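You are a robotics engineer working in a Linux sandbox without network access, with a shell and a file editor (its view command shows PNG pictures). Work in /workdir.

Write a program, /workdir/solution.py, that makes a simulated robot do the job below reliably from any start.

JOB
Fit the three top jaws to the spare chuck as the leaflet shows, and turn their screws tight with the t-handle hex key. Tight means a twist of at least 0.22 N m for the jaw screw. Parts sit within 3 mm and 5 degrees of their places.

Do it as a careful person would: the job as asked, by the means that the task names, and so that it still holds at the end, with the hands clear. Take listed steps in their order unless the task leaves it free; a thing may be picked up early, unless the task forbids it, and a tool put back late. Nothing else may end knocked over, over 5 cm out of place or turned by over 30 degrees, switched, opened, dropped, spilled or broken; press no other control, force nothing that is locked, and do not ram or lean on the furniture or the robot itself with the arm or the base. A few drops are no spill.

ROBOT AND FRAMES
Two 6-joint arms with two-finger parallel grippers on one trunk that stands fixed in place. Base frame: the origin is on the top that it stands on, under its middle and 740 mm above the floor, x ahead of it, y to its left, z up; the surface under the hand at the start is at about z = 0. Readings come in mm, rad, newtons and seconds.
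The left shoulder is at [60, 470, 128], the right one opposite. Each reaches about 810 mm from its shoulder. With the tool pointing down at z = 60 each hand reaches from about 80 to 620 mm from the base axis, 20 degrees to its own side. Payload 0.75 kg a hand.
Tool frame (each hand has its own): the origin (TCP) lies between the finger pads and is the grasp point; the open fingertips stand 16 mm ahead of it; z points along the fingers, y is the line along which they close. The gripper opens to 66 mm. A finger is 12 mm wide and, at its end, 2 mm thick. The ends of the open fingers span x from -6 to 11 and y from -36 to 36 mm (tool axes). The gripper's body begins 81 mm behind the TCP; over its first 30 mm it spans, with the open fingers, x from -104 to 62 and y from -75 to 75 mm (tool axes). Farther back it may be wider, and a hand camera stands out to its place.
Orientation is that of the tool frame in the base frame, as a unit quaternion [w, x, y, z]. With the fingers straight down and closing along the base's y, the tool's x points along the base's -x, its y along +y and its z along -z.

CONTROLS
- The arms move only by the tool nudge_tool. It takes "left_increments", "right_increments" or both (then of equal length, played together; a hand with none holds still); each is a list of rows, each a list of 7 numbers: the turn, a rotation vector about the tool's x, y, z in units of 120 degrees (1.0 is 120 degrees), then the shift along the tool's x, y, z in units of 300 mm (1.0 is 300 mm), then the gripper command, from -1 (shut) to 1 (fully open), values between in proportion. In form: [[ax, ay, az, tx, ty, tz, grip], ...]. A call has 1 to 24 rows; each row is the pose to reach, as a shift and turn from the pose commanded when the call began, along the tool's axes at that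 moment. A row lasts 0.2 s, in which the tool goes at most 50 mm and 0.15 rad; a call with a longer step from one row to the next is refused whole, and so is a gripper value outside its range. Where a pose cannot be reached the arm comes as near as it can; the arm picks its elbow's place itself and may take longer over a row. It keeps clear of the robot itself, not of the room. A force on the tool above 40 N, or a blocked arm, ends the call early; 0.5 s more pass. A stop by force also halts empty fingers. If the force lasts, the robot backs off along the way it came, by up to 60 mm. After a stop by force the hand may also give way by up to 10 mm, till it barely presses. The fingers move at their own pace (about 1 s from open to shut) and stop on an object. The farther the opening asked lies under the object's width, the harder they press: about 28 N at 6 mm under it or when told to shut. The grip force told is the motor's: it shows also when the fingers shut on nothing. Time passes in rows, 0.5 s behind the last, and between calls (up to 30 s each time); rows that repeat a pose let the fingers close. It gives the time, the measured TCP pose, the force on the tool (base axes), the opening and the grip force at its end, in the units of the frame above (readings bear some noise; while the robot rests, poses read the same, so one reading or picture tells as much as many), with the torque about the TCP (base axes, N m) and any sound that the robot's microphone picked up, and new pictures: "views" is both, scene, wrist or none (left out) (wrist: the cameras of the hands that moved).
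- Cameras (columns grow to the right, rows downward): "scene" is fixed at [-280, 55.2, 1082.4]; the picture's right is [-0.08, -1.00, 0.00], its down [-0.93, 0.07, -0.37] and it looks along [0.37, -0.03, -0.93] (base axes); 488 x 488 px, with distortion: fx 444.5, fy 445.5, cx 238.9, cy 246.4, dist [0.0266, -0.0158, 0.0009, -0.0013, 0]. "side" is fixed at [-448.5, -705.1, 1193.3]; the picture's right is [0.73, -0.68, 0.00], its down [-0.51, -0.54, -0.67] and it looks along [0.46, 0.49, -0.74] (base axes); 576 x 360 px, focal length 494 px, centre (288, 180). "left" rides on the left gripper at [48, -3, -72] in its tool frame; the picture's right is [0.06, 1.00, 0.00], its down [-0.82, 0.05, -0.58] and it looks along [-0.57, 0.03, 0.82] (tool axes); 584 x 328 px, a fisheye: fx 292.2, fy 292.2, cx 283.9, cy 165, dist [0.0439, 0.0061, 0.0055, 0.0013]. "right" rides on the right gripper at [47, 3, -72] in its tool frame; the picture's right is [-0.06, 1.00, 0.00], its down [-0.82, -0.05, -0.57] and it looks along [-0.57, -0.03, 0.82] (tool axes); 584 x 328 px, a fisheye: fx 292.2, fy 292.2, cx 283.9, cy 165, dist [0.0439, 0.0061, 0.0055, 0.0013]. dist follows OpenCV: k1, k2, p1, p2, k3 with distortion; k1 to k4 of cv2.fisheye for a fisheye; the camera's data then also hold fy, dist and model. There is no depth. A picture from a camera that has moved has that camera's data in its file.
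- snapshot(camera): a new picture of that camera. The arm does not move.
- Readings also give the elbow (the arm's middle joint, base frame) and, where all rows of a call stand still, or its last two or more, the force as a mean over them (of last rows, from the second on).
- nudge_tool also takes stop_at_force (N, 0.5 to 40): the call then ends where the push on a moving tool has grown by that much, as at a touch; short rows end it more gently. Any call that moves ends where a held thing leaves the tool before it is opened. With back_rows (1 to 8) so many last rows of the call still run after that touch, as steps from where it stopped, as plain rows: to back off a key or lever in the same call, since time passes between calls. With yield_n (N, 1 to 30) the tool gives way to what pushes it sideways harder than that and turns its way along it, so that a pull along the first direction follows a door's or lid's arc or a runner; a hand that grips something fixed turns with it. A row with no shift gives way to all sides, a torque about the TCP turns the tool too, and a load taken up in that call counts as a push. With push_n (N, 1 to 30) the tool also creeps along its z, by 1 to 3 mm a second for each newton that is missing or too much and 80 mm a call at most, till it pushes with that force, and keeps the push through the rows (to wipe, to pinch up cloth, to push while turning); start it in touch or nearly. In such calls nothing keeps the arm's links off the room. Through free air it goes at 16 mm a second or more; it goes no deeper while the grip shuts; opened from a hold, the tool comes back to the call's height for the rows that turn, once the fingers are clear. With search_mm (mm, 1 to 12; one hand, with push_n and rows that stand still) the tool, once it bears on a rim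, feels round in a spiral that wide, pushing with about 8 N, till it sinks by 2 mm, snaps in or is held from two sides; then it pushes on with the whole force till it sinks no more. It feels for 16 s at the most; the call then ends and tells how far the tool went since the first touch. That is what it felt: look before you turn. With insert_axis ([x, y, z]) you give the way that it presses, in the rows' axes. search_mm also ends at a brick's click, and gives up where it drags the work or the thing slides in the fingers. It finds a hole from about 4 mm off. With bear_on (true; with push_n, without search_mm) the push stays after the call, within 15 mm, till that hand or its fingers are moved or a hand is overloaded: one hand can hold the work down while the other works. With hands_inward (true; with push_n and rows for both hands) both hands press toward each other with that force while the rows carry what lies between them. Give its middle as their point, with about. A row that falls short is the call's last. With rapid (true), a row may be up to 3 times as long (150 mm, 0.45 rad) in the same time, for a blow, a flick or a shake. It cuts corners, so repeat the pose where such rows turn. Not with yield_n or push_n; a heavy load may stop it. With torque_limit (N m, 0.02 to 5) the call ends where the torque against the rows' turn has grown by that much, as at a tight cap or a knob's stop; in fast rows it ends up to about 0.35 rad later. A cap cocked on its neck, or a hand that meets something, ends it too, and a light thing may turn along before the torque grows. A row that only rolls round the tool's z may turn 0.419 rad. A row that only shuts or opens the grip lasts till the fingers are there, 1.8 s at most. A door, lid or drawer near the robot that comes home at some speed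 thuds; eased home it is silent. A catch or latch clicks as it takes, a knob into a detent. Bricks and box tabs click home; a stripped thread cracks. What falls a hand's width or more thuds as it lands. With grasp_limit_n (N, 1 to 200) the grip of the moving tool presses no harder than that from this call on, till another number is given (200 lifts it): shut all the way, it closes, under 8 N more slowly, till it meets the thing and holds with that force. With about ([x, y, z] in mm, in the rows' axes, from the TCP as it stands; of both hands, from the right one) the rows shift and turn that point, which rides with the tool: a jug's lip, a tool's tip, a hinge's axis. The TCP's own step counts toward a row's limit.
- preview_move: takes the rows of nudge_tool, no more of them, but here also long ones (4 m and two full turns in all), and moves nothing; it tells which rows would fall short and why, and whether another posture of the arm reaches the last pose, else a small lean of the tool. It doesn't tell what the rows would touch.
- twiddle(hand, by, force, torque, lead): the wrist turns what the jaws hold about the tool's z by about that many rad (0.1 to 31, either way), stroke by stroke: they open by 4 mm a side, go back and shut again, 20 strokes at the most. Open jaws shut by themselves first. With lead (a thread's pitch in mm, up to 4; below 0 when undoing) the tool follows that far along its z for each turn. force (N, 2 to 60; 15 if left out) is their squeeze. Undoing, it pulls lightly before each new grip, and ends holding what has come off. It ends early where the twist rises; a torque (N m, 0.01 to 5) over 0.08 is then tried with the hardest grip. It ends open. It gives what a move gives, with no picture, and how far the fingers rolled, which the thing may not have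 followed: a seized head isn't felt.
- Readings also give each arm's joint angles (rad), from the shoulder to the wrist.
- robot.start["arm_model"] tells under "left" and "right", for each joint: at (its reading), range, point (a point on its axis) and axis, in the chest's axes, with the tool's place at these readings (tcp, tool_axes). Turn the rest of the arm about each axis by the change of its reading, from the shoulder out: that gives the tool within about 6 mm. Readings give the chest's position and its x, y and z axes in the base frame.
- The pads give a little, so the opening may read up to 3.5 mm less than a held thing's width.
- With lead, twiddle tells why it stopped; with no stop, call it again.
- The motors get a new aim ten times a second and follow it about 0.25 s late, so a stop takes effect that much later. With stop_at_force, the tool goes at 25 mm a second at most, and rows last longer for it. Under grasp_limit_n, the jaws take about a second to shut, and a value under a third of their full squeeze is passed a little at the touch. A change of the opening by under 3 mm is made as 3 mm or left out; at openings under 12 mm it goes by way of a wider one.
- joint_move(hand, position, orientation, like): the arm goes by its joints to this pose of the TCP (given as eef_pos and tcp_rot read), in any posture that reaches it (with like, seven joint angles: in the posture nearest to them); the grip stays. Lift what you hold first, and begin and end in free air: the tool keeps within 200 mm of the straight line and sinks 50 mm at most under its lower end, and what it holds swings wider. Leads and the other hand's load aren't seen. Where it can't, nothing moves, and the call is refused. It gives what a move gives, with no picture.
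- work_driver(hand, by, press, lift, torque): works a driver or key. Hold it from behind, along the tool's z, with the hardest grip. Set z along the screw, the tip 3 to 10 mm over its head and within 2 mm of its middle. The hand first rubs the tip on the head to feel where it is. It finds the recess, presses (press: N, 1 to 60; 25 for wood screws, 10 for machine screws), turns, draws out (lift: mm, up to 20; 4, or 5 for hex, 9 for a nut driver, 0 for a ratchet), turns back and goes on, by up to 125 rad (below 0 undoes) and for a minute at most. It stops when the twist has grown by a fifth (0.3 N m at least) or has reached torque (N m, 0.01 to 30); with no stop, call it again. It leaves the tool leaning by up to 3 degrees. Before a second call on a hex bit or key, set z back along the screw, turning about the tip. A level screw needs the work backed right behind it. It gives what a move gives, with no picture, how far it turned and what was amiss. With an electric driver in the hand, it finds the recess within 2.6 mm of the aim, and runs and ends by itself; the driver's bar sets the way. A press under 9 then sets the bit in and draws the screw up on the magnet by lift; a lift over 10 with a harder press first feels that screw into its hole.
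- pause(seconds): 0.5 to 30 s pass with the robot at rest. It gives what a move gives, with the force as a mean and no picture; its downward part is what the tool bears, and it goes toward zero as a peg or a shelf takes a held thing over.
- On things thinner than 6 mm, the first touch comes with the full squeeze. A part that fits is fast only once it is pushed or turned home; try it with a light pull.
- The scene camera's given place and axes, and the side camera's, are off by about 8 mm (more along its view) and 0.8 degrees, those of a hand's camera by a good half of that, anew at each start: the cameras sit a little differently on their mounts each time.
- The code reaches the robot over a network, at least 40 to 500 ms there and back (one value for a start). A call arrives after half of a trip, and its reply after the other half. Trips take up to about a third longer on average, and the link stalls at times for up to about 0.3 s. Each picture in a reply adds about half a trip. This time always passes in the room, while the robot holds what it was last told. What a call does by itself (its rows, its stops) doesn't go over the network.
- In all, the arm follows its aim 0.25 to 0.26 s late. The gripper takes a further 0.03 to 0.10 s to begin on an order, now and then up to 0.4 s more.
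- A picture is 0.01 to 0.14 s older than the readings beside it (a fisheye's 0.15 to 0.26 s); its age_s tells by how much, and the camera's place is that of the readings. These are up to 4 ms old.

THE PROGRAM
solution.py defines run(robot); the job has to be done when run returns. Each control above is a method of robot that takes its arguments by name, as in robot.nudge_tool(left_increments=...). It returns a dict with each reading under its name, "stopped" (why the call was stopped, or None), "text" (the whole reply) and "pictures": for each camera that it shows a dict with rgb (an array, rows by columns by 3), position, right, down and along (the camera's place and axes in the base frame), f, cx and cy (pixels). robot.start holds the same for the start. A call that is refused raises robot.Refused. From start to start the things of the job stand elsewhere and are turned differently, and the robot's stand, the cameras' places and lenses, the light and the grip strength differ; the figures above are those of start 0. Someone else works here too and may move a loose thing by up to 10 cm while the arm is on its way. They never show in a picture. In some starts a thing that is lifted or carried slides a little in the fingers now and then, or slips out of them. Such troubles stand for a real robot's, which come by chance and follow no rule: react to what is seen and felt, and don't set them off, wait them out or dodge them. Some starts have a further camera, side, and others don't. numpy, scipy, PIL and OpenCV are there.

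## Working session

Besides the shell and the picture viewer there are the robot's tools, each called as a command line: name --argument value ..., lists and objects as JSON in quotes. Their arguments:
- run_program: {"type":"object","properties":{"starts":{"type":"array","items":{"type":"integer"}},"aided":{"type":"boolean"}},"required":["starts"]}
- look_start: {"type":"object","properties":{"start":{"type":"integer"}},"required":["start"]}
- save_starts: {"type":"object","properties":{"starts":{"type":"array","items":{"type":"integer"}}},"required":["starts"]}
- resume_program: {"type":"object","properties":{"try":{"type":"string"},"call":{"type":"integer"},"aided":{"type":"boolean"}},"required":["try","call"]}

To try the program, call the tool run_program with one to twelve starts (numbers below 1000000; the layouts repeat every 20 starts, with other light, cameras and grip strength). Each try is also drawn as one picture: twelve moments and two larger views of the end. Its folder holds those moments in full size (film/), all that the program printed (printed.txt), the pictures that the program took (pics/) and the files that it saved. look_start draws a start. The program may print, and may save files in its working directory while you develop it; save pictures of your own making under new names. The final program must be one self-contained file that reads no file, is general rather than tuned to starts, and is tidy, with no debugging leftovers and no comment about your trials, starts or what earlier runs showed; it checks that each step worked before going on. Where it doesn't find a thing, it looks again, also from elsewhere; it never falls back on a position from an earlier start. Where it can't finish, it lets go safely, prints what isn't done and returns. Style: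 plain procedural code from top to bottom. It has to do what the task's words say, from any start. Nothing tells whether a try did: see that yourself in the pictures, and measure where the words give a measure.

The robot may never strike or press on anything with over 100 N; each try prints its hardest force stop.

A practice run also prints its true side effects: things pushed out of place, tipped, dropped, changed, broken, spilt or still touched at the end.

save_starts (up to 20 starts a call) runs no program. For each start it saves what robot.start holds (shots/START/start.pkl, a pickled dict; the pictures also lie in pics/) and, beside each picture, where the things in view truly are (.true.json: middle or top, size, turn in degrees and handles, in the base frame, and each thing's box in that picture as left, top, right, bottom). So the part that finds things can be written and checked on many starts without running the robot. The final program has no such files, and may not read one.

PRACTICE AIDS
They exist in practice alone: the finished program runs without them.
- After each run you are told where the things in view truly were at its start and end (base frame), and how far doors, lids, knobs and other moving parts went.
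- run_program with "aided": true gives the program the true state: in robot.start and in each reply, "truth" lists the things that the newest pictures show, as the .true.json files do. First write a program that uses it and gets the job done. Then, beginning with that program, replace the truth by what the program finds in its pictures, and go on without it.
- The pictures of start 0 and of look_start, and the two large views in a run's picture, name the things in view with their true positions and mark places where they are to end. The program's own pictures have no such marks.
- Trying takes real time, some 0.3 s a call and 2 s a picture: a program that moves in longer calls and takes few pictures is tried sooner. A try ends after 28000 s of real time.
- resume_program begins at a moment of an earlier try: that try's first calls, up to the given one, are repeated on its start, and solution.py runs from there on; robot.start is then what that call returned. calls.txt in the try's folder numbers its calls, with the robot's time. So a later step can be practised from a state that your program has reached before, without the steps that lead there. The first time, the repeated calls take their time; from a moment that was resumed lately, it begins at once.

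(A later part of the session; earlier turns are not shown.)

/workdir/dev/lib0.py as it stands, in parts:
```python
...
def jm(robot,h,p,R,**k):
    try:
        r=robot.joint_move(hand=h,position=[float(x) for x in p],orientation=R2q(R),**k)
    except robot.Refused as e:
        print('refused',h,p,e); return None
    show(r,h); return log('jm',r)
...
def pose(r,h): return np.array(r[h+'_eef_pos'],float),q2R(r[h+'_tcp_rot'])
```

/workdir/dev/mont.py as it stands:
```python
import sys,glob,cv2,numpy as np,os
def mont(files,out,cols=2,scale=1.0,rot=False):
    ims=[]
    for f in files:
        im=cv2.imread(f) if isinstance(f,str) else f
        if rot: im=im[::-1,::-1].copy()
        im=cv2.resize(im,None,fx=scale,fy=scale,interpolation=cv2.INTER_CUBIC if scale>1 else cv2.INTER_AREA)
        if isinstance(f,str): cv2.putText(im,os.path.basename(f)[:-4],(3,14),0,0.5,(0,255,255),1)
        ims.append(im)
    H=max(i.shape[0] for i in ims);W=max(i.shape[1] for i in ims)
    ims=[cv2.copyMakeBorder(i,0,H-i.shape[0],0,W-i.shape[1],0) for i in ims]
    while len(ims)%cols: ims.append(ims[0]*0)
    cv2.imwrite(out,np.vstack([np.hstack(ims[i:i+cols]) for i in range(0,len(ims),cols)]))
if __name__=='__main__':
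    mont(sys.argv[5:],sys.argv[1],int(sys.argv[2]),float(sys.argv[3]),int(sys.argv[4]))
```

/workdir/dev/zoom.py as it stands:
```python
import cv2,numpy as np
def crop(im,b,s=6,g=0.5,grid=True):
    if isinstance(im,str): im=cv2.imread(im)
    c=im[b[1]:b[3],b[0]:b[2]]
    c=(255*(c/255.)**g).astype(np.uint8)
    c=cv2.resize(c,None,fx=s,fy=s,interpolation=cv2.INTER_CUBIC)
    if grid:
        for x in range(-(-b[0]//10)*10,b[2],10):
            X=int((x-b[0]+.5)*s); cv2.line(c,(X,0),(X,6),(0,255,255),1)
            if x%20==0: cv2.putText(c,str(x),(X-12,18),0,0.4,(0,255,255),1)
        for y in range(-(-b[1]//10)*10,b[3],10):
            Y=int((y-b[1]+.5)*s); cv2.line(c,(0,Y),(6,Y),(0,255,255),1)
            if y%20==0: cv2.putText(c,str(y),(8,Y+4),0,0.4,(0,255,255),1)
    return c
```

View /workdir/v/a.png

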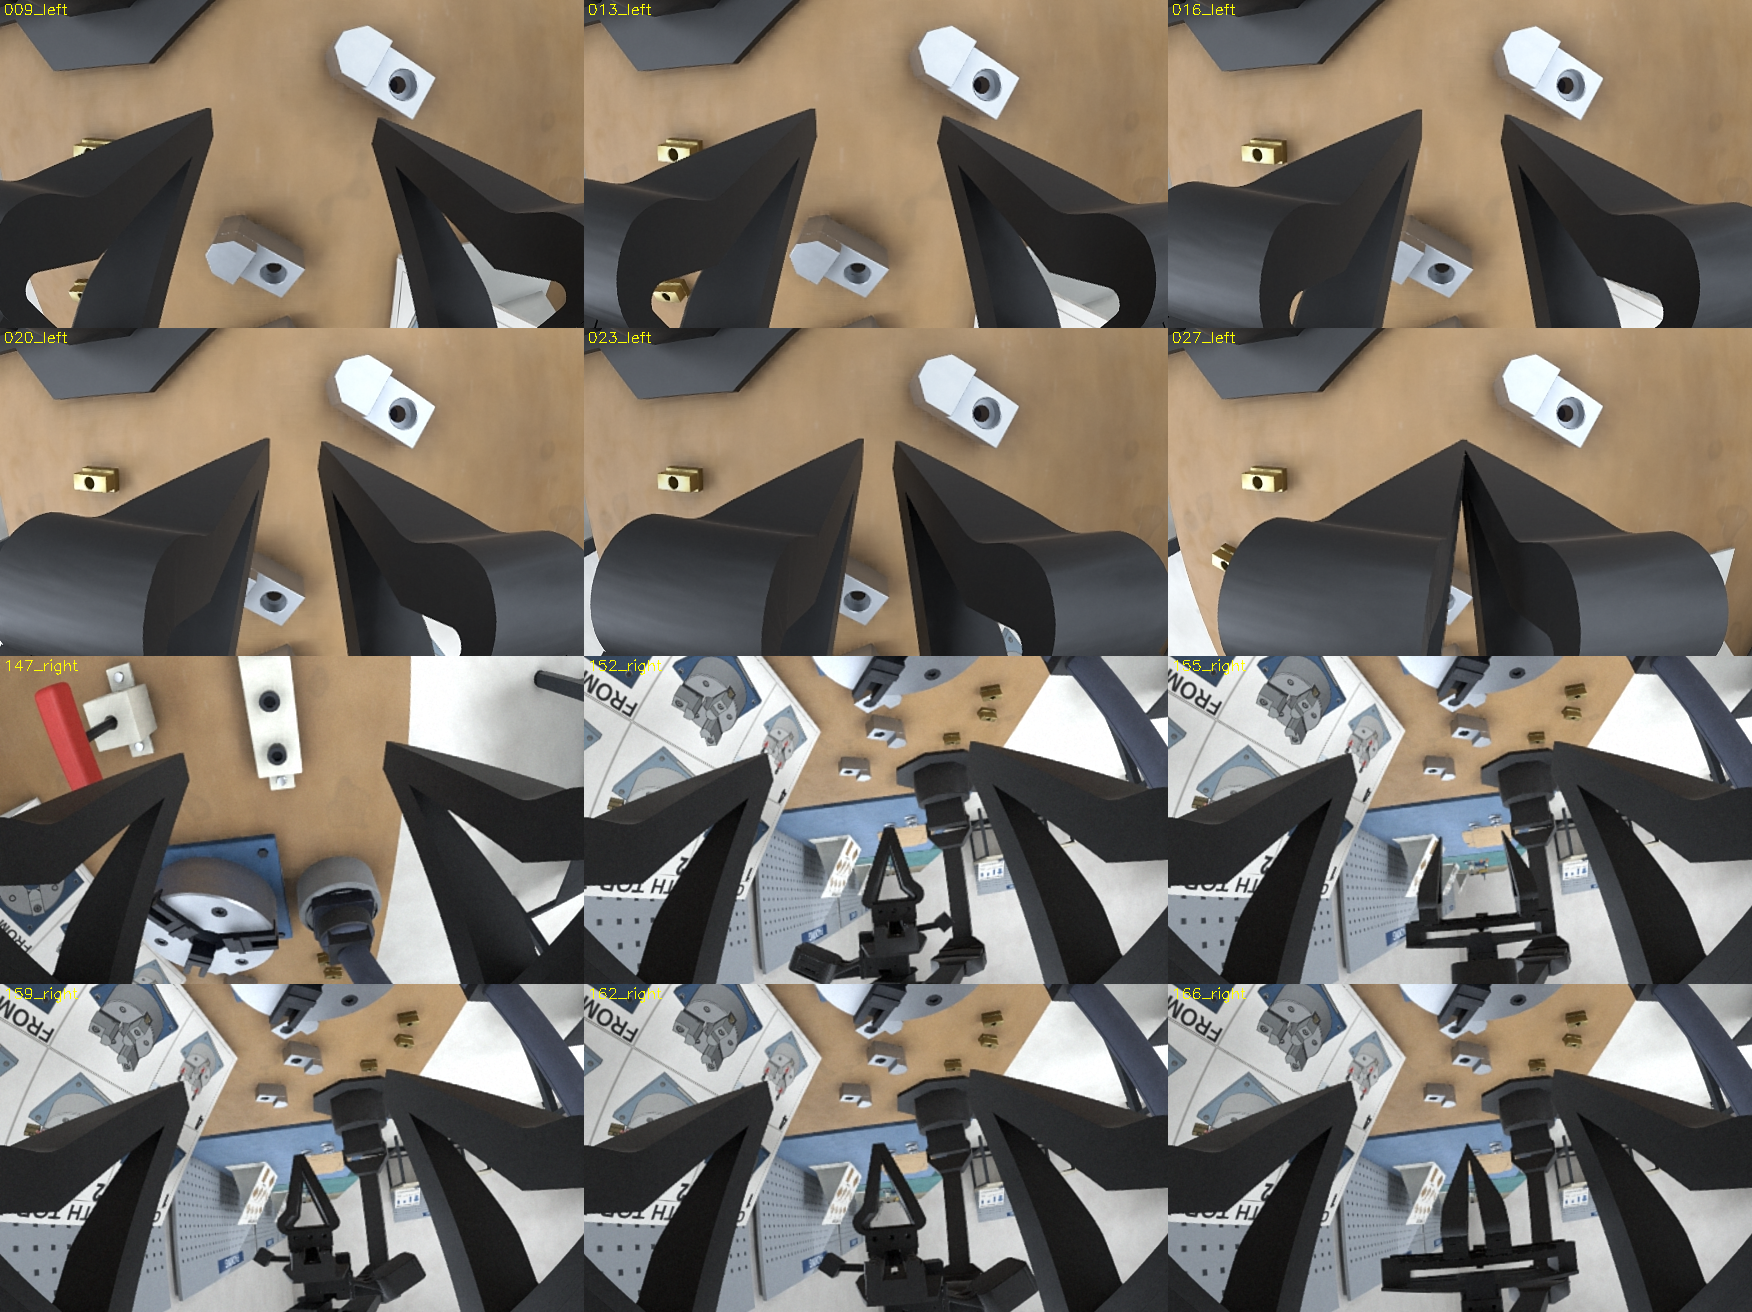

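View /workdir/v/b.png

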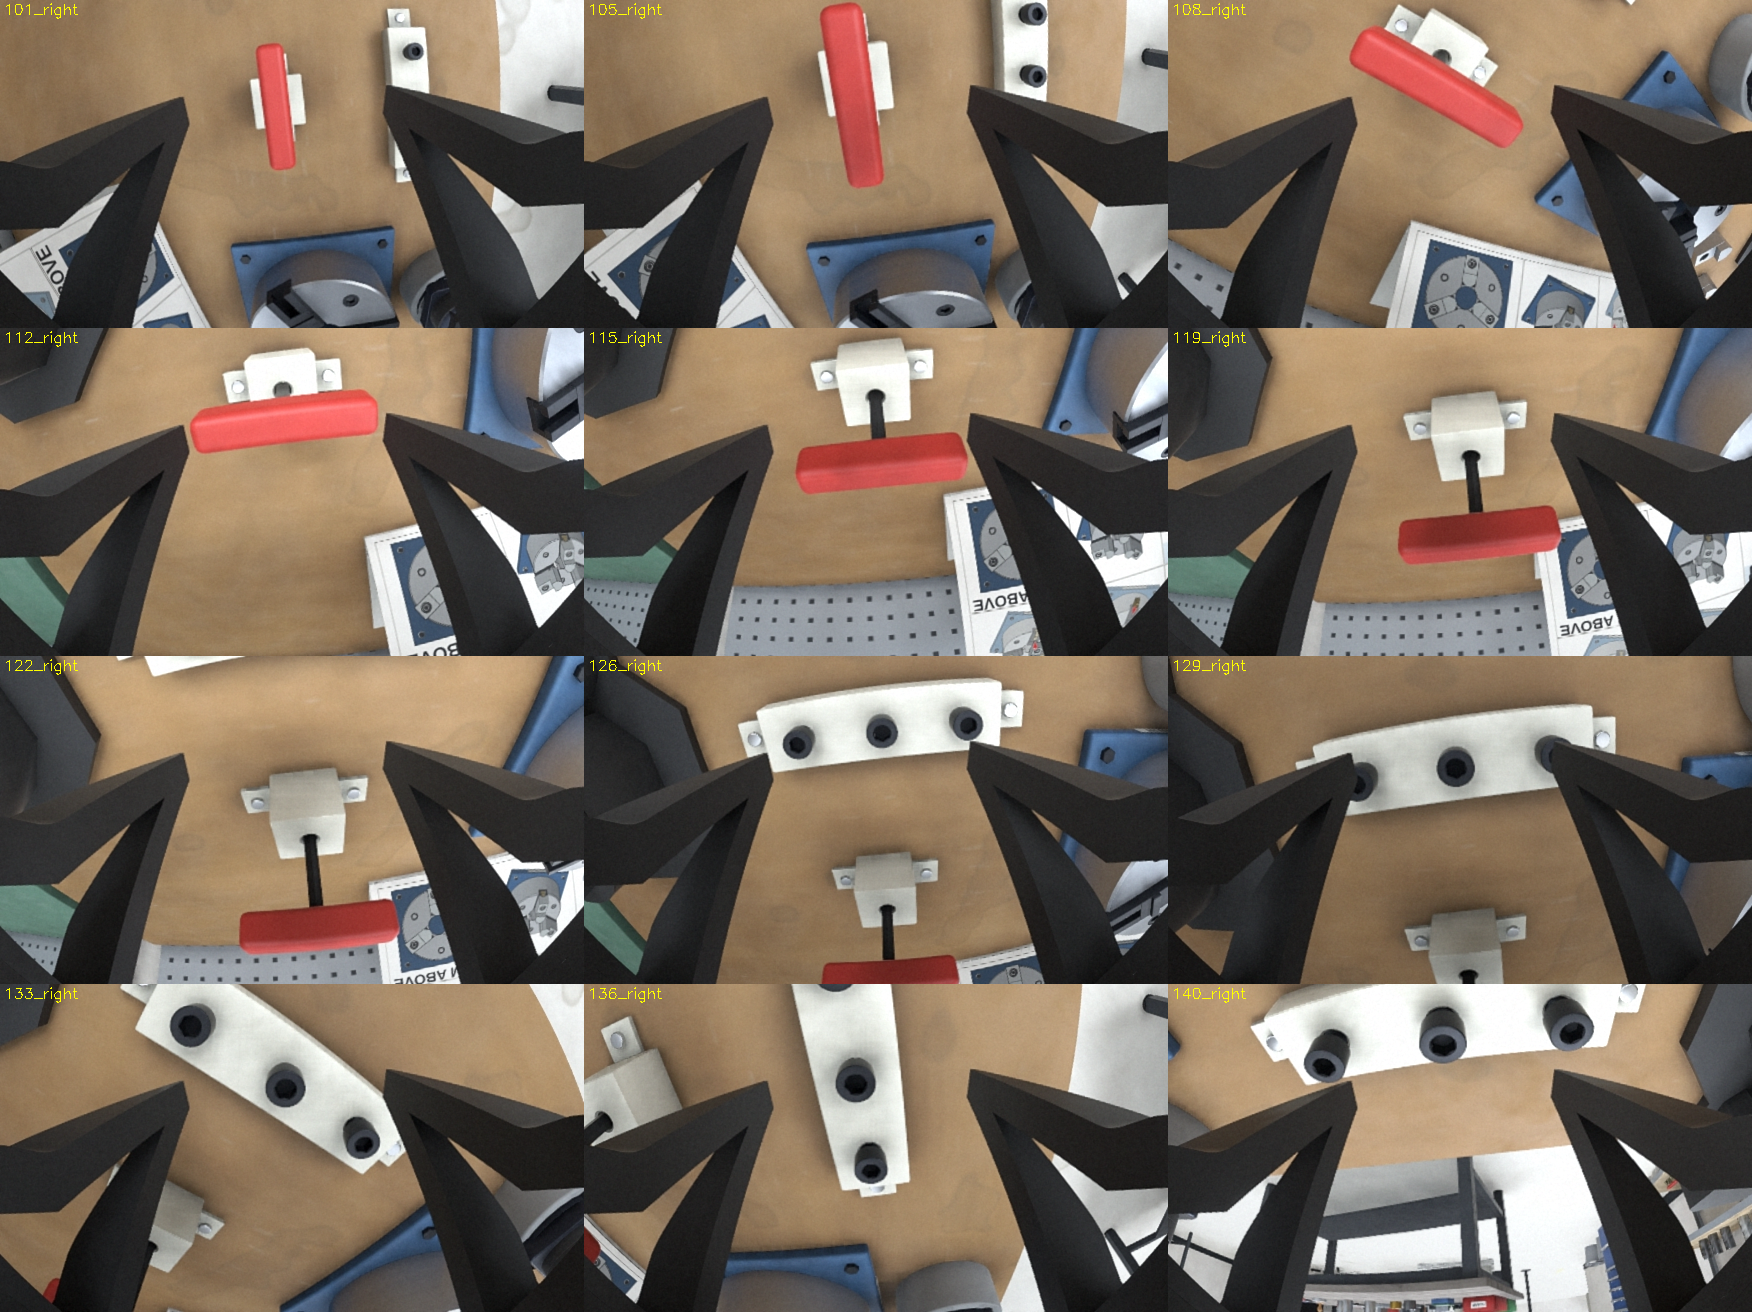

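```bash
cd /workdir; cat > dev/vis.py <<'EOF'
import cv2
import numpy as np
from scipy.spatial.transform import Rotation

# ---------------------------------------------------------------- poses

def frame(R=np.eye(3), p=(0, 0, 0)):
    T = np.eye(4)
    T[:3, :3], T[:3, 3] = R, p
    return T


def shift(x=0, y=0, z=0):
    return frame(p=(x, y, z))


def turn(axis, degrees):
    return frame(Rotation.from_euler(axis, degrees, degrees=True).as_matrix())


def inv(T):
    return frame(T[:3, :3].T, -T[:3, :3].T @ T[:3, 3])


def apply(T, points):
    return np.asarray(points, float) @ T[:3, :3].T + T[:3, 3]


def exp(v):
    """Pose from three turns (rad) and three shifts (mm)."""
    return frame(Rotation.from_rotvec(v[:3]).as_matrix(), v[3:])


def log(T):
    return np.r_[Rotation.from_matrix(T[:3, :3]).as_rotvec(), T[:3, 3]]


def unit(v):
    return v / (np.linalg.norm(v, axis=-1, keepdims=True) + 1e-12)


def yaw_of(T):
    return np.degrees(np.arctan2(T[1, 0], T[0, 0]))


def wrap(degrees, period=360):
    return (degrees + period / 2) % period - period / 2

# ---------------------------------------------------------------- cameras

def camera_pose(pic):
    R = np.column_stack([pic["right"], pic["down"], pic["along"]])
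    return frame(Rotation.from_matrix(R).as_matrix(), pic["position"])


def project(pic, P):
    """Pixels of points that are given in the camera's frame."""
    k = pic.get("dist", np.zeros(5))
    if pic.get("model") == "fisheye":
        r = np.hypot(P[..., 0], P[..., 1]) + 1e-9
        a = np.arctan2(r, P[..., 2])
        b = a * a
        s = a * (1 + b * (k[0] + b * (k[1] + b * (k[2] + b * k[3])))) / r
        x, y = P[..., 0] * s, P[..., 1] * s
    else:
        z = np.maximum(P[..., 2], 1.0)
        u, v = P[..., 0] / z, P[..., 1] / z
        b = np.minimum(u * u + v * v, 1.5)
        s = 1 + b * (k[0] + b * (k[1] + b * k[4]))
        x = u * s + 2 * k[2] * u * v + k[3] * (b + 2 * u * u)
        y = v * s + 2 * k[3] * u * v + k[2] * (b + 2 * v * v)
    return np.stack([pic["f"] * x + pic["cx"], pic.get("fy", pic["f"]) * y + pic["cy"]], -1)


def rays(pic, pixels):
    """Unit rays in the camera's frame through the pixels."""
    K = np.array([[pic["f"], 0, pic["cx"]], [0, pic.get("fy", pic["f"]), pic["cy"]], [0, 0, 1.0]])
    k = np.asarray(pic.get("dist", np.zeros(5)), float)
    undistort = cv2.fisheye.undistortPoints if pic.get("model") == "fisheye" else cv2.undistortPoints
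    xy = undistort(np.asarray(pixels, float).reshape(-1, 1, 2), K, k).reshape(-1, 2)
    return unit(np.column_stack([xy, np.ones(len(xy))]))


def on_level(pic, camera, pixels, z):
    """Where the rays through the pixels meet the level z."""
    d = rays(pic, pixels) @ camera[:3, :3].T
    return camera[:3, 3] + d * ((z - camera[2, 3]) / np.minimum(d[:, 2:], -1e-3))

# ---------------------------------------------------------------- shapes

def prism(outline, z0, z1):
    """A convex solid as its bounding planes: rows of outward normal and offset."""
    a = np.array(outline, float)
    d = np.roll(a, -1, 0) - a
    n = unit(np.column_stack([d[:, 1], -d[:, 0]]))
    sides = np.column_stack([n, np.zeros(len(a)), -(n * a).sum(1)])
    return np.vstack([sides, [0, 0, 1, -z1], [0, 0, -1, z0]])


def box(x0, x1, y0, y1, z0, z1):
    return prism([(x0, y0), (x1, y0), (x1, y1), (x0, y1)], z0, z1)


def drum(radius, z0, z1, x=0, y=0, sides=16):
    a = np.arange(sides) * 2 * np.pi / sides
    return prism(np.column_stack([x + radius * np.cos(a), y + radius * np.sin(a)]), z0, z1)


def line(a, b, count):
    """Edge samples: rows of point and direction."""
    a, b = np.array(a, float), np.array(b, float)
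    s = (np.arange(count)[:, None] + 1) / (count + 1)
    return np.hstack([a + s * (b - a), np.tile(unit(b - a), (count, 1))])


def ring(radius, z, count, x=0, y=0, first=0, last=360):
    a = np.radians(first + (np.arange(count) + 0.5) * (last - first) / count)
    c, s, o = np.cos(a), np.sin(a), np.zeros(count)
    return np.column_stack([x + radius * c, y + radius * s, o + z, -s, c, o])


def both_sides(edges):
    return edges + [e * [1, -1, 1, 1, -1, 1] for e in edges]


def shape(solids, edges):
    return {"solids": list(solids), "edges": np.vstack(edges)}


def placed(model, T):
    e = model["edges"]
    return {"solids": [s @ inv(T) for s in model["solids"]],
            "edges": np.hstack([apply(T, e[:, :3]), e[:, 3:] @ T[:3, :3].T])}


def joined(*models):
    return shape([s for m in models for s in m["solids"]], [m["edges"] for m in models])


def hidden(points, eye, solids, grow=-0.05):
    """Which points have one of the solids between them and the eye."""
    out = np.zeros(len(points), bool)
    for planes in solids:
        start = points @ planes[:, :3].T + planes[:, 3] - grow
        rate = (eye - points) @ planes[:, :3].T
        t = -start / np.where(np.abs(rate) < 1e-9, 1e-9, rate)
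        enter = np.where(rate < 0, t, 0).max(1).clip(0)
        leave = np.where(rate >= 0, t, 1).min(1).clip(None, 1)
        out |= enter < leave
    return out

# ---------------------------------------------------------------- fitting

def sample(image, pixels):
    xy = np.asarray(pixels, np.float32)
    flat = xy.reshape(len(xy), -1, 2)
    out = cv2.remap(image, flat, None, cv2.INTER_LINEAR, borderMode=cv2.BORDER_REPLICATE)
    return out.reshape(xy.shape[:-1] + image.shape[2:])


def visible_edges(pic, model, T, blocked):
    """Index, pixel and normal of the edge samples that the camera sees. T: the model in the camera's frame."""
    e = model["edges"]
    P = apply(T, e[:, :3])
    uv = project(pic, P)
    along = project(pic, P + 0.2 * e[:, 3:] @ T[:3, :3].T) - uv
    rows, columns = pic["rgb"].shape[:2]
    ok = (P[:, 2] > 5) & (uv > 3).all(1) & (uv < [columns - 4, rows - 4]).all(1)
    ok &= np.linalg.norm(along, axis=1) * P[:, 2] > 0.05 * pic["f"]
    i = np.flatnonzero(ok)
    i = i[~hidden(e[i, :3], inv(T)[:3, 3], model["solids"])]
    i = i[~hidden(P[i], np.zeros(3), blocked, 0.6)]
    return i, uv[i], unit(along[i]) @ [[0, 1], [-1, 0]]


def find_steps(pic, uv, normal, reach):
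    """Offset along each normal to the likeliest step in colour, and how clear that step is."""
    if "smooth" not in pic:
        pic["smooth"] = cv2.GaussianBlur(pic["rgb"].astype(np.float32), (0, 0), 0.6)
    s = np.arange(-np.ceil(reach) - 1, np.ceil(reach) + 1.1, 0.5)
    tangent = normal @ [[0, 1], [-1, 0]]
    grid = (uv[:, None, None] + s[None, :, None, None] * normal[:, None, None]
            + np.arange(-2, 3)[None, None, :, None] * tangent[:, None, None])
    profile = sample(pic["smooth"], grid).mean(2)
    slope = np.linalg.norm(profile[:, 2:] - profile[:, :-2], axis=2)
    level = np.linalg.norm(profile[:, 1:-1], axis=2)
    left, mid, right = slope[:, :-2], slope[:, 1:-1], slope[:, 2:]
    clear = np.clip(mid / (7 + 0.07 * level[:, 1:-1]), 0, 4)
    score = np.where((mid >= left) & (mid > right), np.sqrt(clear), 0) * np.exp(-(s[2:-2] / reach) ** 2)
    r, k = np.arange(len(uv)), score.argmax(1)
    bend = np.minimum(left[r, k] - 2 * mid[r, k] + right[r, k], -1e-6)
    offset = s[2:-2][k] + 0.25 * np.clip((left[r, k] - right[r, k]) / bend, -1, 1)
    return offset, np.where(score[r, k] > 0, np.clip(clear[r, k] - 0.25, 0, 1), 0)


def crowding(uv, normal):
    """True for samples that have another edge running close beside them."""
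    d = uv[None] - uv[:, None]
    across = np.abs((d * normal[:, None]).sum(2))
    near = (np.linalg.norm(d, axis=2) < 6) & (across > 0.7) & (across < 3)
    return (near & (np.abs(normal @ normal.T) > 0.9)).any(1)


def fit(pic, model, T, blocked=(), prior=None, spread=(0.1, 0.1, 0.1, 20, 20, 20), reaches=(6, 4, 3, 2, 2)):
    """Draws the model's edges onto the picture's. T and prior: the model in the camera's frame.

    Gives the pose, the share of the visible edges that were found, and the information on the pose.
    """
    prior = T if prior is None else prior
    pull = np.diag(1 / np.array(spread, float) ** 2)
    share, H = 0.0, pull
    for reach in reaches:
        i, uv, normal = visible_edges(pic, model, T, blocked)
        if len(i) < 12:
            return T, 0.0, pull
        offset, clear = find_steps(pic, uv, normal, reach)
        weight = clear * np.where(crowding(uv, normal), 0.2, 1)
        target, P = uv + offset[:, None] * normal, model["edges"][i, :3]
        for _ in range(3):
            now = project(pic, apply(T, P))
            error = ((target - now) * normal).sum(1)
            J = np.column_stack([((project(pic, apply(T @ exp(d), P)) - now) * normal).sum(1) / 1e-4
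                                 for d in np.eye(6) * 1e-4])
            w = weight / (1 + (error / (0.3 * reach)) ** 2) ** 2
            H = J.T @ (w[:, None] * J) + pull
            T = T @ exp(np.linalg.solve(H, J.T @ (w * error) + pull @ log(inv(T) @ prior)))
        share = float(np.mean(np.minimum(2 * clear, 1) * (np.abs(error) < 1.0)))
    return T, share, H


def edge_maps(pic):
    """How clear an edge is at each pixel, for eight directions of its normal."""
    if "maps" not in pic:
        image = cv2.GaussianBlur(pic["rgb"].astype(np.float32), (0, 0), 1.0)
        gx, gy = cv2.Sobel(image, -1, 1, 0, scale=0.125), cv2.Sobel(image, -1, 0, 1, scale=0.125)
        floor = 4 + 0.03 * np.linalg.norm(image, axis=2)
        xx, xy, yy = (gx * gx).sum(2), (gx * gy).sum(2), (gy * gy).sum(2)
        total = xx + yy + 1e-6
        maps = []
        for a in np.arange(8) * np.pi / 8:
            c, s = np.cos(a), np.sin(a)
            part = ((xx * c * c + 2 * xy * c * s + yy * s * s) / total) ** 3
            maps.append(cv2.GaussianBlur((part * total / (total + floor ** 2)).astype(np.float32), (0, 0), 1.0))
        pic["maps"] = np.pad(maps, ((0, 0), (64, 64), (64, 64)))
    return pic["maps"]


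def slide_search(pic, model, poses, blocked=(), pixels=30):
    """Of the poses, each slid over the picture by up to so many pixels, the one that lies best on edges."""
    maps, best = edge_maps(pic), (0.0, poses[0])
    for T in poses:
        i, uv, normal = visible_edges(pic, model, T, blocked)
        if len(i) < 12:
            continue
        k = np.round(np.arctan2(normal[:, 1], normal[:, 0]) * 8 / np.pi).astype(int) % 8
        total = sum(maps[d, v - pixels:v + pixels + 1, u - pixels:u + pixels + 1]
                    for d, (u, v) in zip(k, np.round(uv).astype(int) + 64)) / (len(i) + 10)
        v, u = np.unravel_index(total.argmax(), total.shape)
        if total[v, u] > best[0]:
            a, b = rays(pic, [uv.mean(0), uv.mean(0) + [u - pixels, v - pixels]])
            middle = apply(T, model["edges"][i, :3]).mean(0)
            best = (float(total[v, u]), frame(p=(b - a) * np.linalg.norm(middle)) @ T)
    return best[1], best[0]
EOF
cat > dev/models0.py <<'EOF'
from vis import *
CH=dict(R=80,H=68,ch=1.5,bore=20,br=55,bd=8,r0=20,r1=82,r2=51,w=15,h=6,sw=6.5,t0=32,t1=42,th=3,fl=15.5,lip=7.5,bot=22,lw=9.25,pa=95,pt=12)
def chuck(d=CH,extra=True):
    g=type('g',(),d); T=g.H+g.h
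    solids=[box(g.r0,g.r2,-g.w,g.w,T-g.bot,T),box(g.r2,g.r1,g.sw,g.w,T-g.lip,T),box(g.r2,g.r1,-g.w,-g.sw,T-g.lip,T),
            box(g.r2,g.r1,g.lw,g.w,T-g.fl,T-g.lip+.2),box(g.r2,g.r1,-g.w,-g.lw,T-g.fl,T-g.lip+.2),box(g.r2,g.r1,-g.w,g.w,T-g.bot,T-g.fl),box(g.t0,g.t1,-g.w,g.w,T-1,T+g.th)]
    e=both_sides([line((g.r0,g.w,T),(g.t0,g.w,T),4),line((g.t1,g.w,T),(g.r1,g.w,T),18),line((g.t0,g.w,T+g.th),(g.t1,g.w,T+g.th),3),
        line((g.r0,g.w,g.H),(77,g.w,g.H),22),line((g.r2,g.sw,T),(g.r1,g.sw,T),14),line((g.r1,g.sw,T),(g.r1,g.w,T),4),
        line((g.r1,g.w,T-g.bot),(g.r1,g.w,T),9),line((g.r1,g.sw,T-g.lip),(g.r1,g.sw,T),3),line((g.r1,g.lw,T-g.lip),(g.r1,g.lw,T-g.fl),3)])
    e+=[line((g.r0,-g.w,T),(g.r0,g.w,T),10),line((g.r2,-g.sw,T),(g.r2,g.sw,T),6),line((g.r1,-g.w,T-g.bot),(g.r1,g.w,T-g.bot),12),line((g.r1,-g.lw,T-g.fl),(g.r1,g.lw,T-g.fl),8),
        line((g.t0,-g.w,T+g.th),(g.t0,g.w,T+g.th),8),line((g.t1,-g.w,T+g.th),(g.t1,g.w,T+g.th),8),line((g.t0,-g.w,T),(g.t0,g.w,T),8),line((g.t1,-g.w,T),(g.t1,g.w,T),8)]
    e+=[ring(g.bd,g.H,20,g.br*.5,g.br*.866025),ring(g.R,g.H-g.ch,50,first=13,last=107)]
    a=np.radians(np.linspace(11,109,14))
    solids.append(prism([(20,g.w)]+[(g.R*np.cos(x),g.R*np.sin(x)) for x in a]+[(20*-.5+g.w*.866,20*.866+g.w*.5)],g.pt,g.H-g.ch))
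    one=shape(solids,e)
    plate=shape([drum(g.R,0,T-g.bot,sides=24)],[line((g.pa,-g.pa+8,g.pt),(g.pa,g.pa-8,g.pt),3)])
    return joined(*[placed(one,turn('z',a)) for a in (0,120,240)],plate) if extra else one
NUT=dict(l=15,bw=8.5,bh=7,nw=5.6,nh=18.5,hr=4.3)
def nut(d=NUT):
    g=type('g',(),d)
    e=[line((-g.l,g.nw,g.nh),(g.l,g.nw,g.nh),14),line((-g.l,g.nw,g.bh),(g.l,g.nw,g.bh),14),line((-g.l,g.bw,g.bh),(g.l,g.bw,g.bh),14),line((-g.l,g.bw,0),(g.l,g.bw,0),14)]
    for x in (-g.l,g.l):
        e+=[line((x,g.nw,g.bh),(x,g.nw,g.nh),5),line((x,g.bw,0),(x,g.bw,g.bh),3),line((x,g.nw,g.bh),(x,g.bw,g.bh),1),line((x,0,g.nh),(x,g.nw,g.nh),4),line((x,0,0),(x,g.bw,0),5)]
    return shape([box(-g.l,g.l,-g.bw,g.bw,0,g.bh),box(-g.l,g.l,-g.nw,g.nw,0,g.nh)],both_sides(e)+[ring(g.hr,g.nh,16)])
JAW=dict(x0=-31.5,x1=31.5,w=15,nw=4.5,xc=-20,xs=-3,h1=28,h2=40,hx=14,hr=8.7,g0=-17,g1=-7,gh=3.5,sw=6.2,sh=3.5)
def jaw(d=JAW):
    g=type('g',(),d)
    nose=[(g.x0,-g.nw),(g.xc,-g.w),(g.xs,-g.w),(g.xs,g.w),(g.xc,g.w),(g.x0,g.nw)]
    e=[line((g.x0,g.nw,g.h2),(g.xc,g.w,g.h2),7),line((g.xc,g.w,g.h2),(g.xs,g.w,g.h2),8),line((g.xs,0,g.h2),(g.xs,g.w,g.h2),6),line((g.x0,0,g.h2),(g.x0,g.nw,g.h2),2),
       line((g.xs,g.w,g.h1),(g.x1,g.w,g.h1),16),line((g.x1,0,g.h1),(g.x1,g.w,g.h1),7),line((g.xs,0,g.h1),(g.xs,g.w,g.h1),5),line((g.xs,g.w,g.h1),(g.xs,g.w,g.h2),4),
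       line((g.x1,g.w,0),(g.x1,g.w,g.h1),8),line((g.xc,g.w,0),(g.xc,g.w,g.h2),8),line((g.x0,g.nw,0),(g.x0,g.nw,g.h2),8),
       line((g.g1,g.w,0),(g.x1,g.w,0),8),line((g.x0,g.nw,0),(g.xc,g.w,0),3),line((g.x1,g.sw,0),(g.x1,g.w,0),3),
       line((g.g0,g.w,g.gh),(g.g1,g.w,g.gh),4),line((g.g0,g.w,0),(g.g0,g.w,g.gh),1),line((g.g1,g.w,0),(g.g1,g.w,g.gh),1),line((g.x1,0,g.sh),(g.x1,g.sw,g.sh),3),line((g.x1,g.sw,0),(g.x1,g.sw,g.sh),1)]
    return shape([prism(nose,0,g.h2),box(g.xs-1,g.x1,-g.w,g.w,0,g.h1)],both_sides(e)+[ring(g.hr,g.h1,24,g.hx)])
def draw(pic,items,s=2,blocked=(),g=0.7):
    im=cv2.resize((255*(pic['rgb'][:,:,::-1]/255.)**g).astype(np.uint8),None,fx=s,fy=s,interpolation=cv2.INTER_CUBIC)
    for k,(m,T) in enumerate(items):
        i,uv,n=visible_edges(pic,m,T,blocked)
        for p in uv: cv2.circle(im,tuple(int(v) for v in np.round(((p+.5)*s-.5)*16)),int(16*max(.8,s*.35)),[(0,0,255),(0,255,0),(255,0,255),(255,255,0)][k%4],-1,cv2.LINE_AA,4)
    return im
EOF
cat > dev/tri.py <<'EOF'
import sys;sys.path.insert(0,'dev')
from vis import *
import pickle
from zoom import crop
from mont import mont
def pics(run):
    out=[];last=None
    for tag,r in pickle.load(open(f'runs/{run}/log.pkl','rb')):
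        if 'time' in r: last=r
        for c,p in (r.get('pictures') or {}).items():
            if c in('left','right') and tag!='start': out.append((c,p,last))
    return out
def tool(r,h):
    q=r[h+'_tcp_rot']; return frame(Rotation.from_quat([*q[1:],q[0]]).as_matrix(),r[h+'_eef_pos'])
EOF
python3 - <<'EOF'
import sys;sys.path.insert(0,'dev')
from tri import *
from models0 import *
np.set_printoptions(precision=3,suppress=True,linewidth=200)
P=pics('006_start8')
for h in ('left','right'):
    X=np.array([log(inv(tool(r,c))@camera_pose(p)) for c,p,r in P if c==h]); print(h,X.mean(0),X.std(0))
print([r[c+'_width'] for c,p,r in P[:16]])
P4=pics('004_start8')
m=chuck(); ims=[]
for c,p,r in P4[:4]:
    C=camera_pose(p)
    T,s=slide_search(p,m,[inv(C)@shift(x,0,z)@turn('z',180+a) for a in (-4,0,4) for x in (165,) for z in (-10,0,10)])
    T,sh,H=fit(p,m,T); print(s,sh,log(turn('z',180)@C@T))
    ims.append(draw(p,[(m,T)],1.5))
mont(ims,'v/a.png',2)
EOF
```

```text
left [ -0.489  -0.462   1.459  47.882  -2.289 -70.57 ] [0.001 0.001 0.001 0.09  0.203 0.052]
right [ -0.469  -0.497   1.575  47.807   1.929 -71.291] [0.001 0.001 0.001 0.804 0.552 0.358]
[66.0, 53.0, 40.1, 25.9, 16.1, 10.1, 0.0, 65.5, 66.0, 53.0, 40.1, 25.9, 17.0, 10.1, 0.0, 65.5]
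0.4990754723548889 0.685589611530304 [  -0.004    0.027    0.022 -169.44    -1.689    8.409]
0.4042310118675232 0.6312122344970703 [  -0.004    0.027    0.02  -168.13    -1.323    7.929]
0.32634079456329346 0.5487724542617798 [  -0.005    0.025    0.018 -166.937   -1.092    7.732]
0.2705254554748535 0.43413183093070984 [   0.       0.016    0.014 -166.341   -3.09     7.08 ]
```

View /workdir/v/a.png

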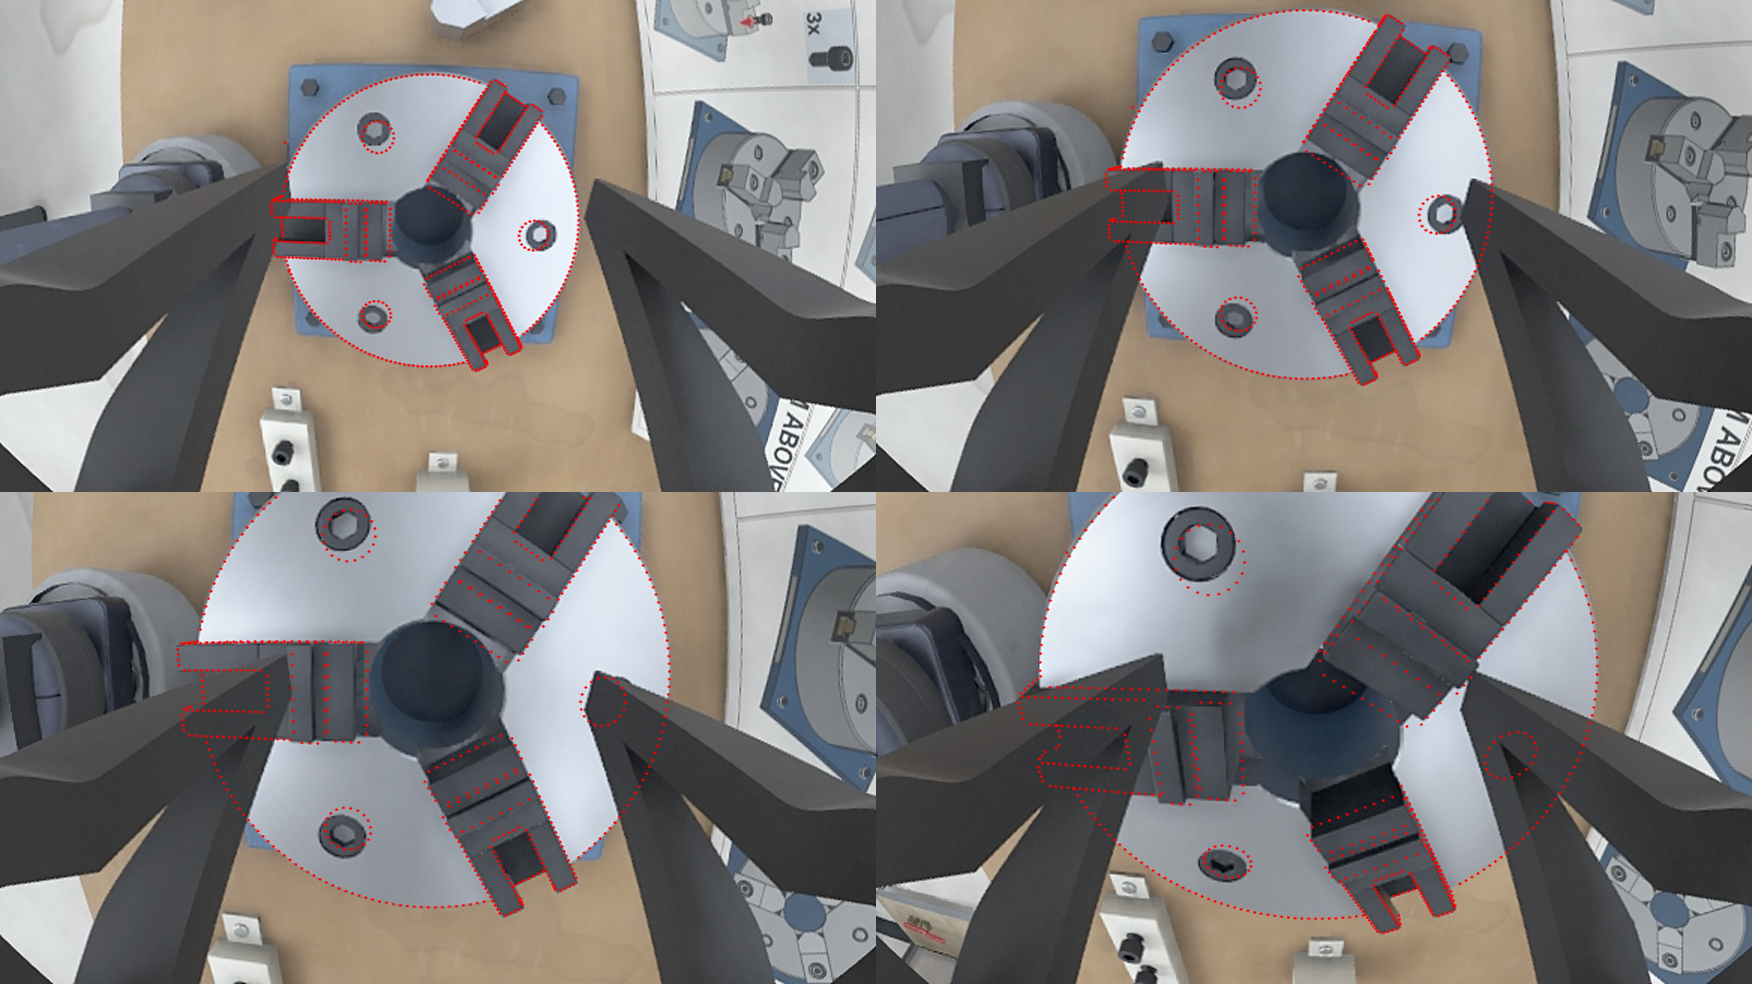

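```bash
cd /workdir && ls -la . dev runs v | head -120 && wc -l dev/*.py
```

```text
.:
total 40
drwxr-xr-x  8 agent agent 4096 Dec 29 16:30 .
drwxr-xr-x 22 root  root  4096 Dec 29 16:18 ..
drwxr-xr-x  2 agent agent 4096 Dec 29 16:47 dev
drwxr-xr-x  2 agent agent 4096 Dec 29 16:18 pics
drwxr-xr-x  7 agent agent 4096 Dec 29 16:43 runs
drwxr-xr-x 22 agent agent 4096 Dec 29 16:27 shots
-rw-r--r--  1 agent agent 5413 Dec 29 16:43 solution.py
drwxr-xr-x  3 agent agent 4096 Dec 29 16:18 start0
drwxr-xr-x  2 agent agent 4096 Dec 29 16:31 v

dev:
total 64
drwxr-xr-x 2 agent agent  4096 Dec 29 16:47 .
drwxr-xr-x 8 agent agent  4096 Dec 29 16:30 ..
-rw-r--r-- 1 agent agent  3616 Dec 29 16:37 L0.py
-rw-r--r-- 1 agent agent   928 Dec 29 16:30 e1.py
-rw-r--r-- 1 agent agent  1753 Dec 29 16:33 e2.py
-rw-r--r-- 1 agent agent  1266 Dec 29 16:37 e3.py
-rw-r--r-- 1 agent agent  1797 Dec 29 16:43 e4.py
-rw-r--r-- 1 agent agent   912 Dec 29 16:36 kin.py
-rw-r--r-- 1 agent agent  2704 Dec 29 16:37 lib0.py
-rw-r--r-- 1 agent agent  3829 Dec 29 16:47 models0.py
-rw-r--r-- 1 agent agent   831 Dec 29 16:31 mont.py
-rw-r--r-- 1 agent agent   503 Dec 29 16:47 tri.py
-rw-r--r-- 1 agent agent 10729 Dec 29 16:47 vis.py
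-rw-r--r-- 1 agent agent   658 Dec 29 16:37 zoom.py

runs:
total 28
drwxr-xr-x 7 agent agent 4096 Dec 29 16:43 .
drwxr-xr-x 8 agent agent 4096 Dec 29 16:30 ..
drwxr-xr-x 3 agent agent 4096 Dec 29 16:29 002_start16
drwxr-xr-x 4 agent agent 4096 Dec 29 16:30 003_start0
drwxr-xr-x 4 agent agent 4096 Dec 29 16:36 004_start8
drwxr-xr-x 4 agent agent 4096 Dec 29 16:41 005_start8
drwxr-xr-x 4 agent agent 4096 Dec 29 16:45 006_start8

v:
total 19600
drwxr-xr-x 2 agent agent    4096 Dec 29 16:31 .
drwxr-xr-x 8 agent agent    4096 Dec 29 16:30 ..
-rw-r--r-- 1 agent agent 2095232 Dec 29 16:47 a.png
-rw-r--r-- 1 agent agent 3326803 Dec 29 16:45 b.png
-rw-r--r-- 1 agent agent 3835792 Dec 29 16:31 c.png
-rw-r--r-- 1 agent agent  907266 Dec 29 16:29 l0.png
-rw-r--r-- 1 agent agent 1606414 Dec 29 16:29 l12.png
-rw-r--r-- 1 agent agent 1224887 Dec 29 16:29 l13.png
-rw-r--r-- 1 agent agent 2235850 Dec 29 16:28 m0.png
-rw-r--r-- 1 agent agent 1980260 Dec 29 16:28 m1.png
-rw-r--r-- 1 agent agent 2154680 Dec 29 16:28 m2.png
-rw-r--r-- 1 agent agent  670299 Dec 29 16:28 m3.png
   78 dev/L0.py
   14 dev/e1.py
   29 dev/e2.py
   22 dev/e3.py
   37 dev/e4.py
   16 dev/kin.py
   62 dev/lib0.py
   40 dev/models0.py
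   15 dev/mont.py
   14 dev/tri.py
  263 dev/vis.py
   14 dev/zoom.py
  604 total
```

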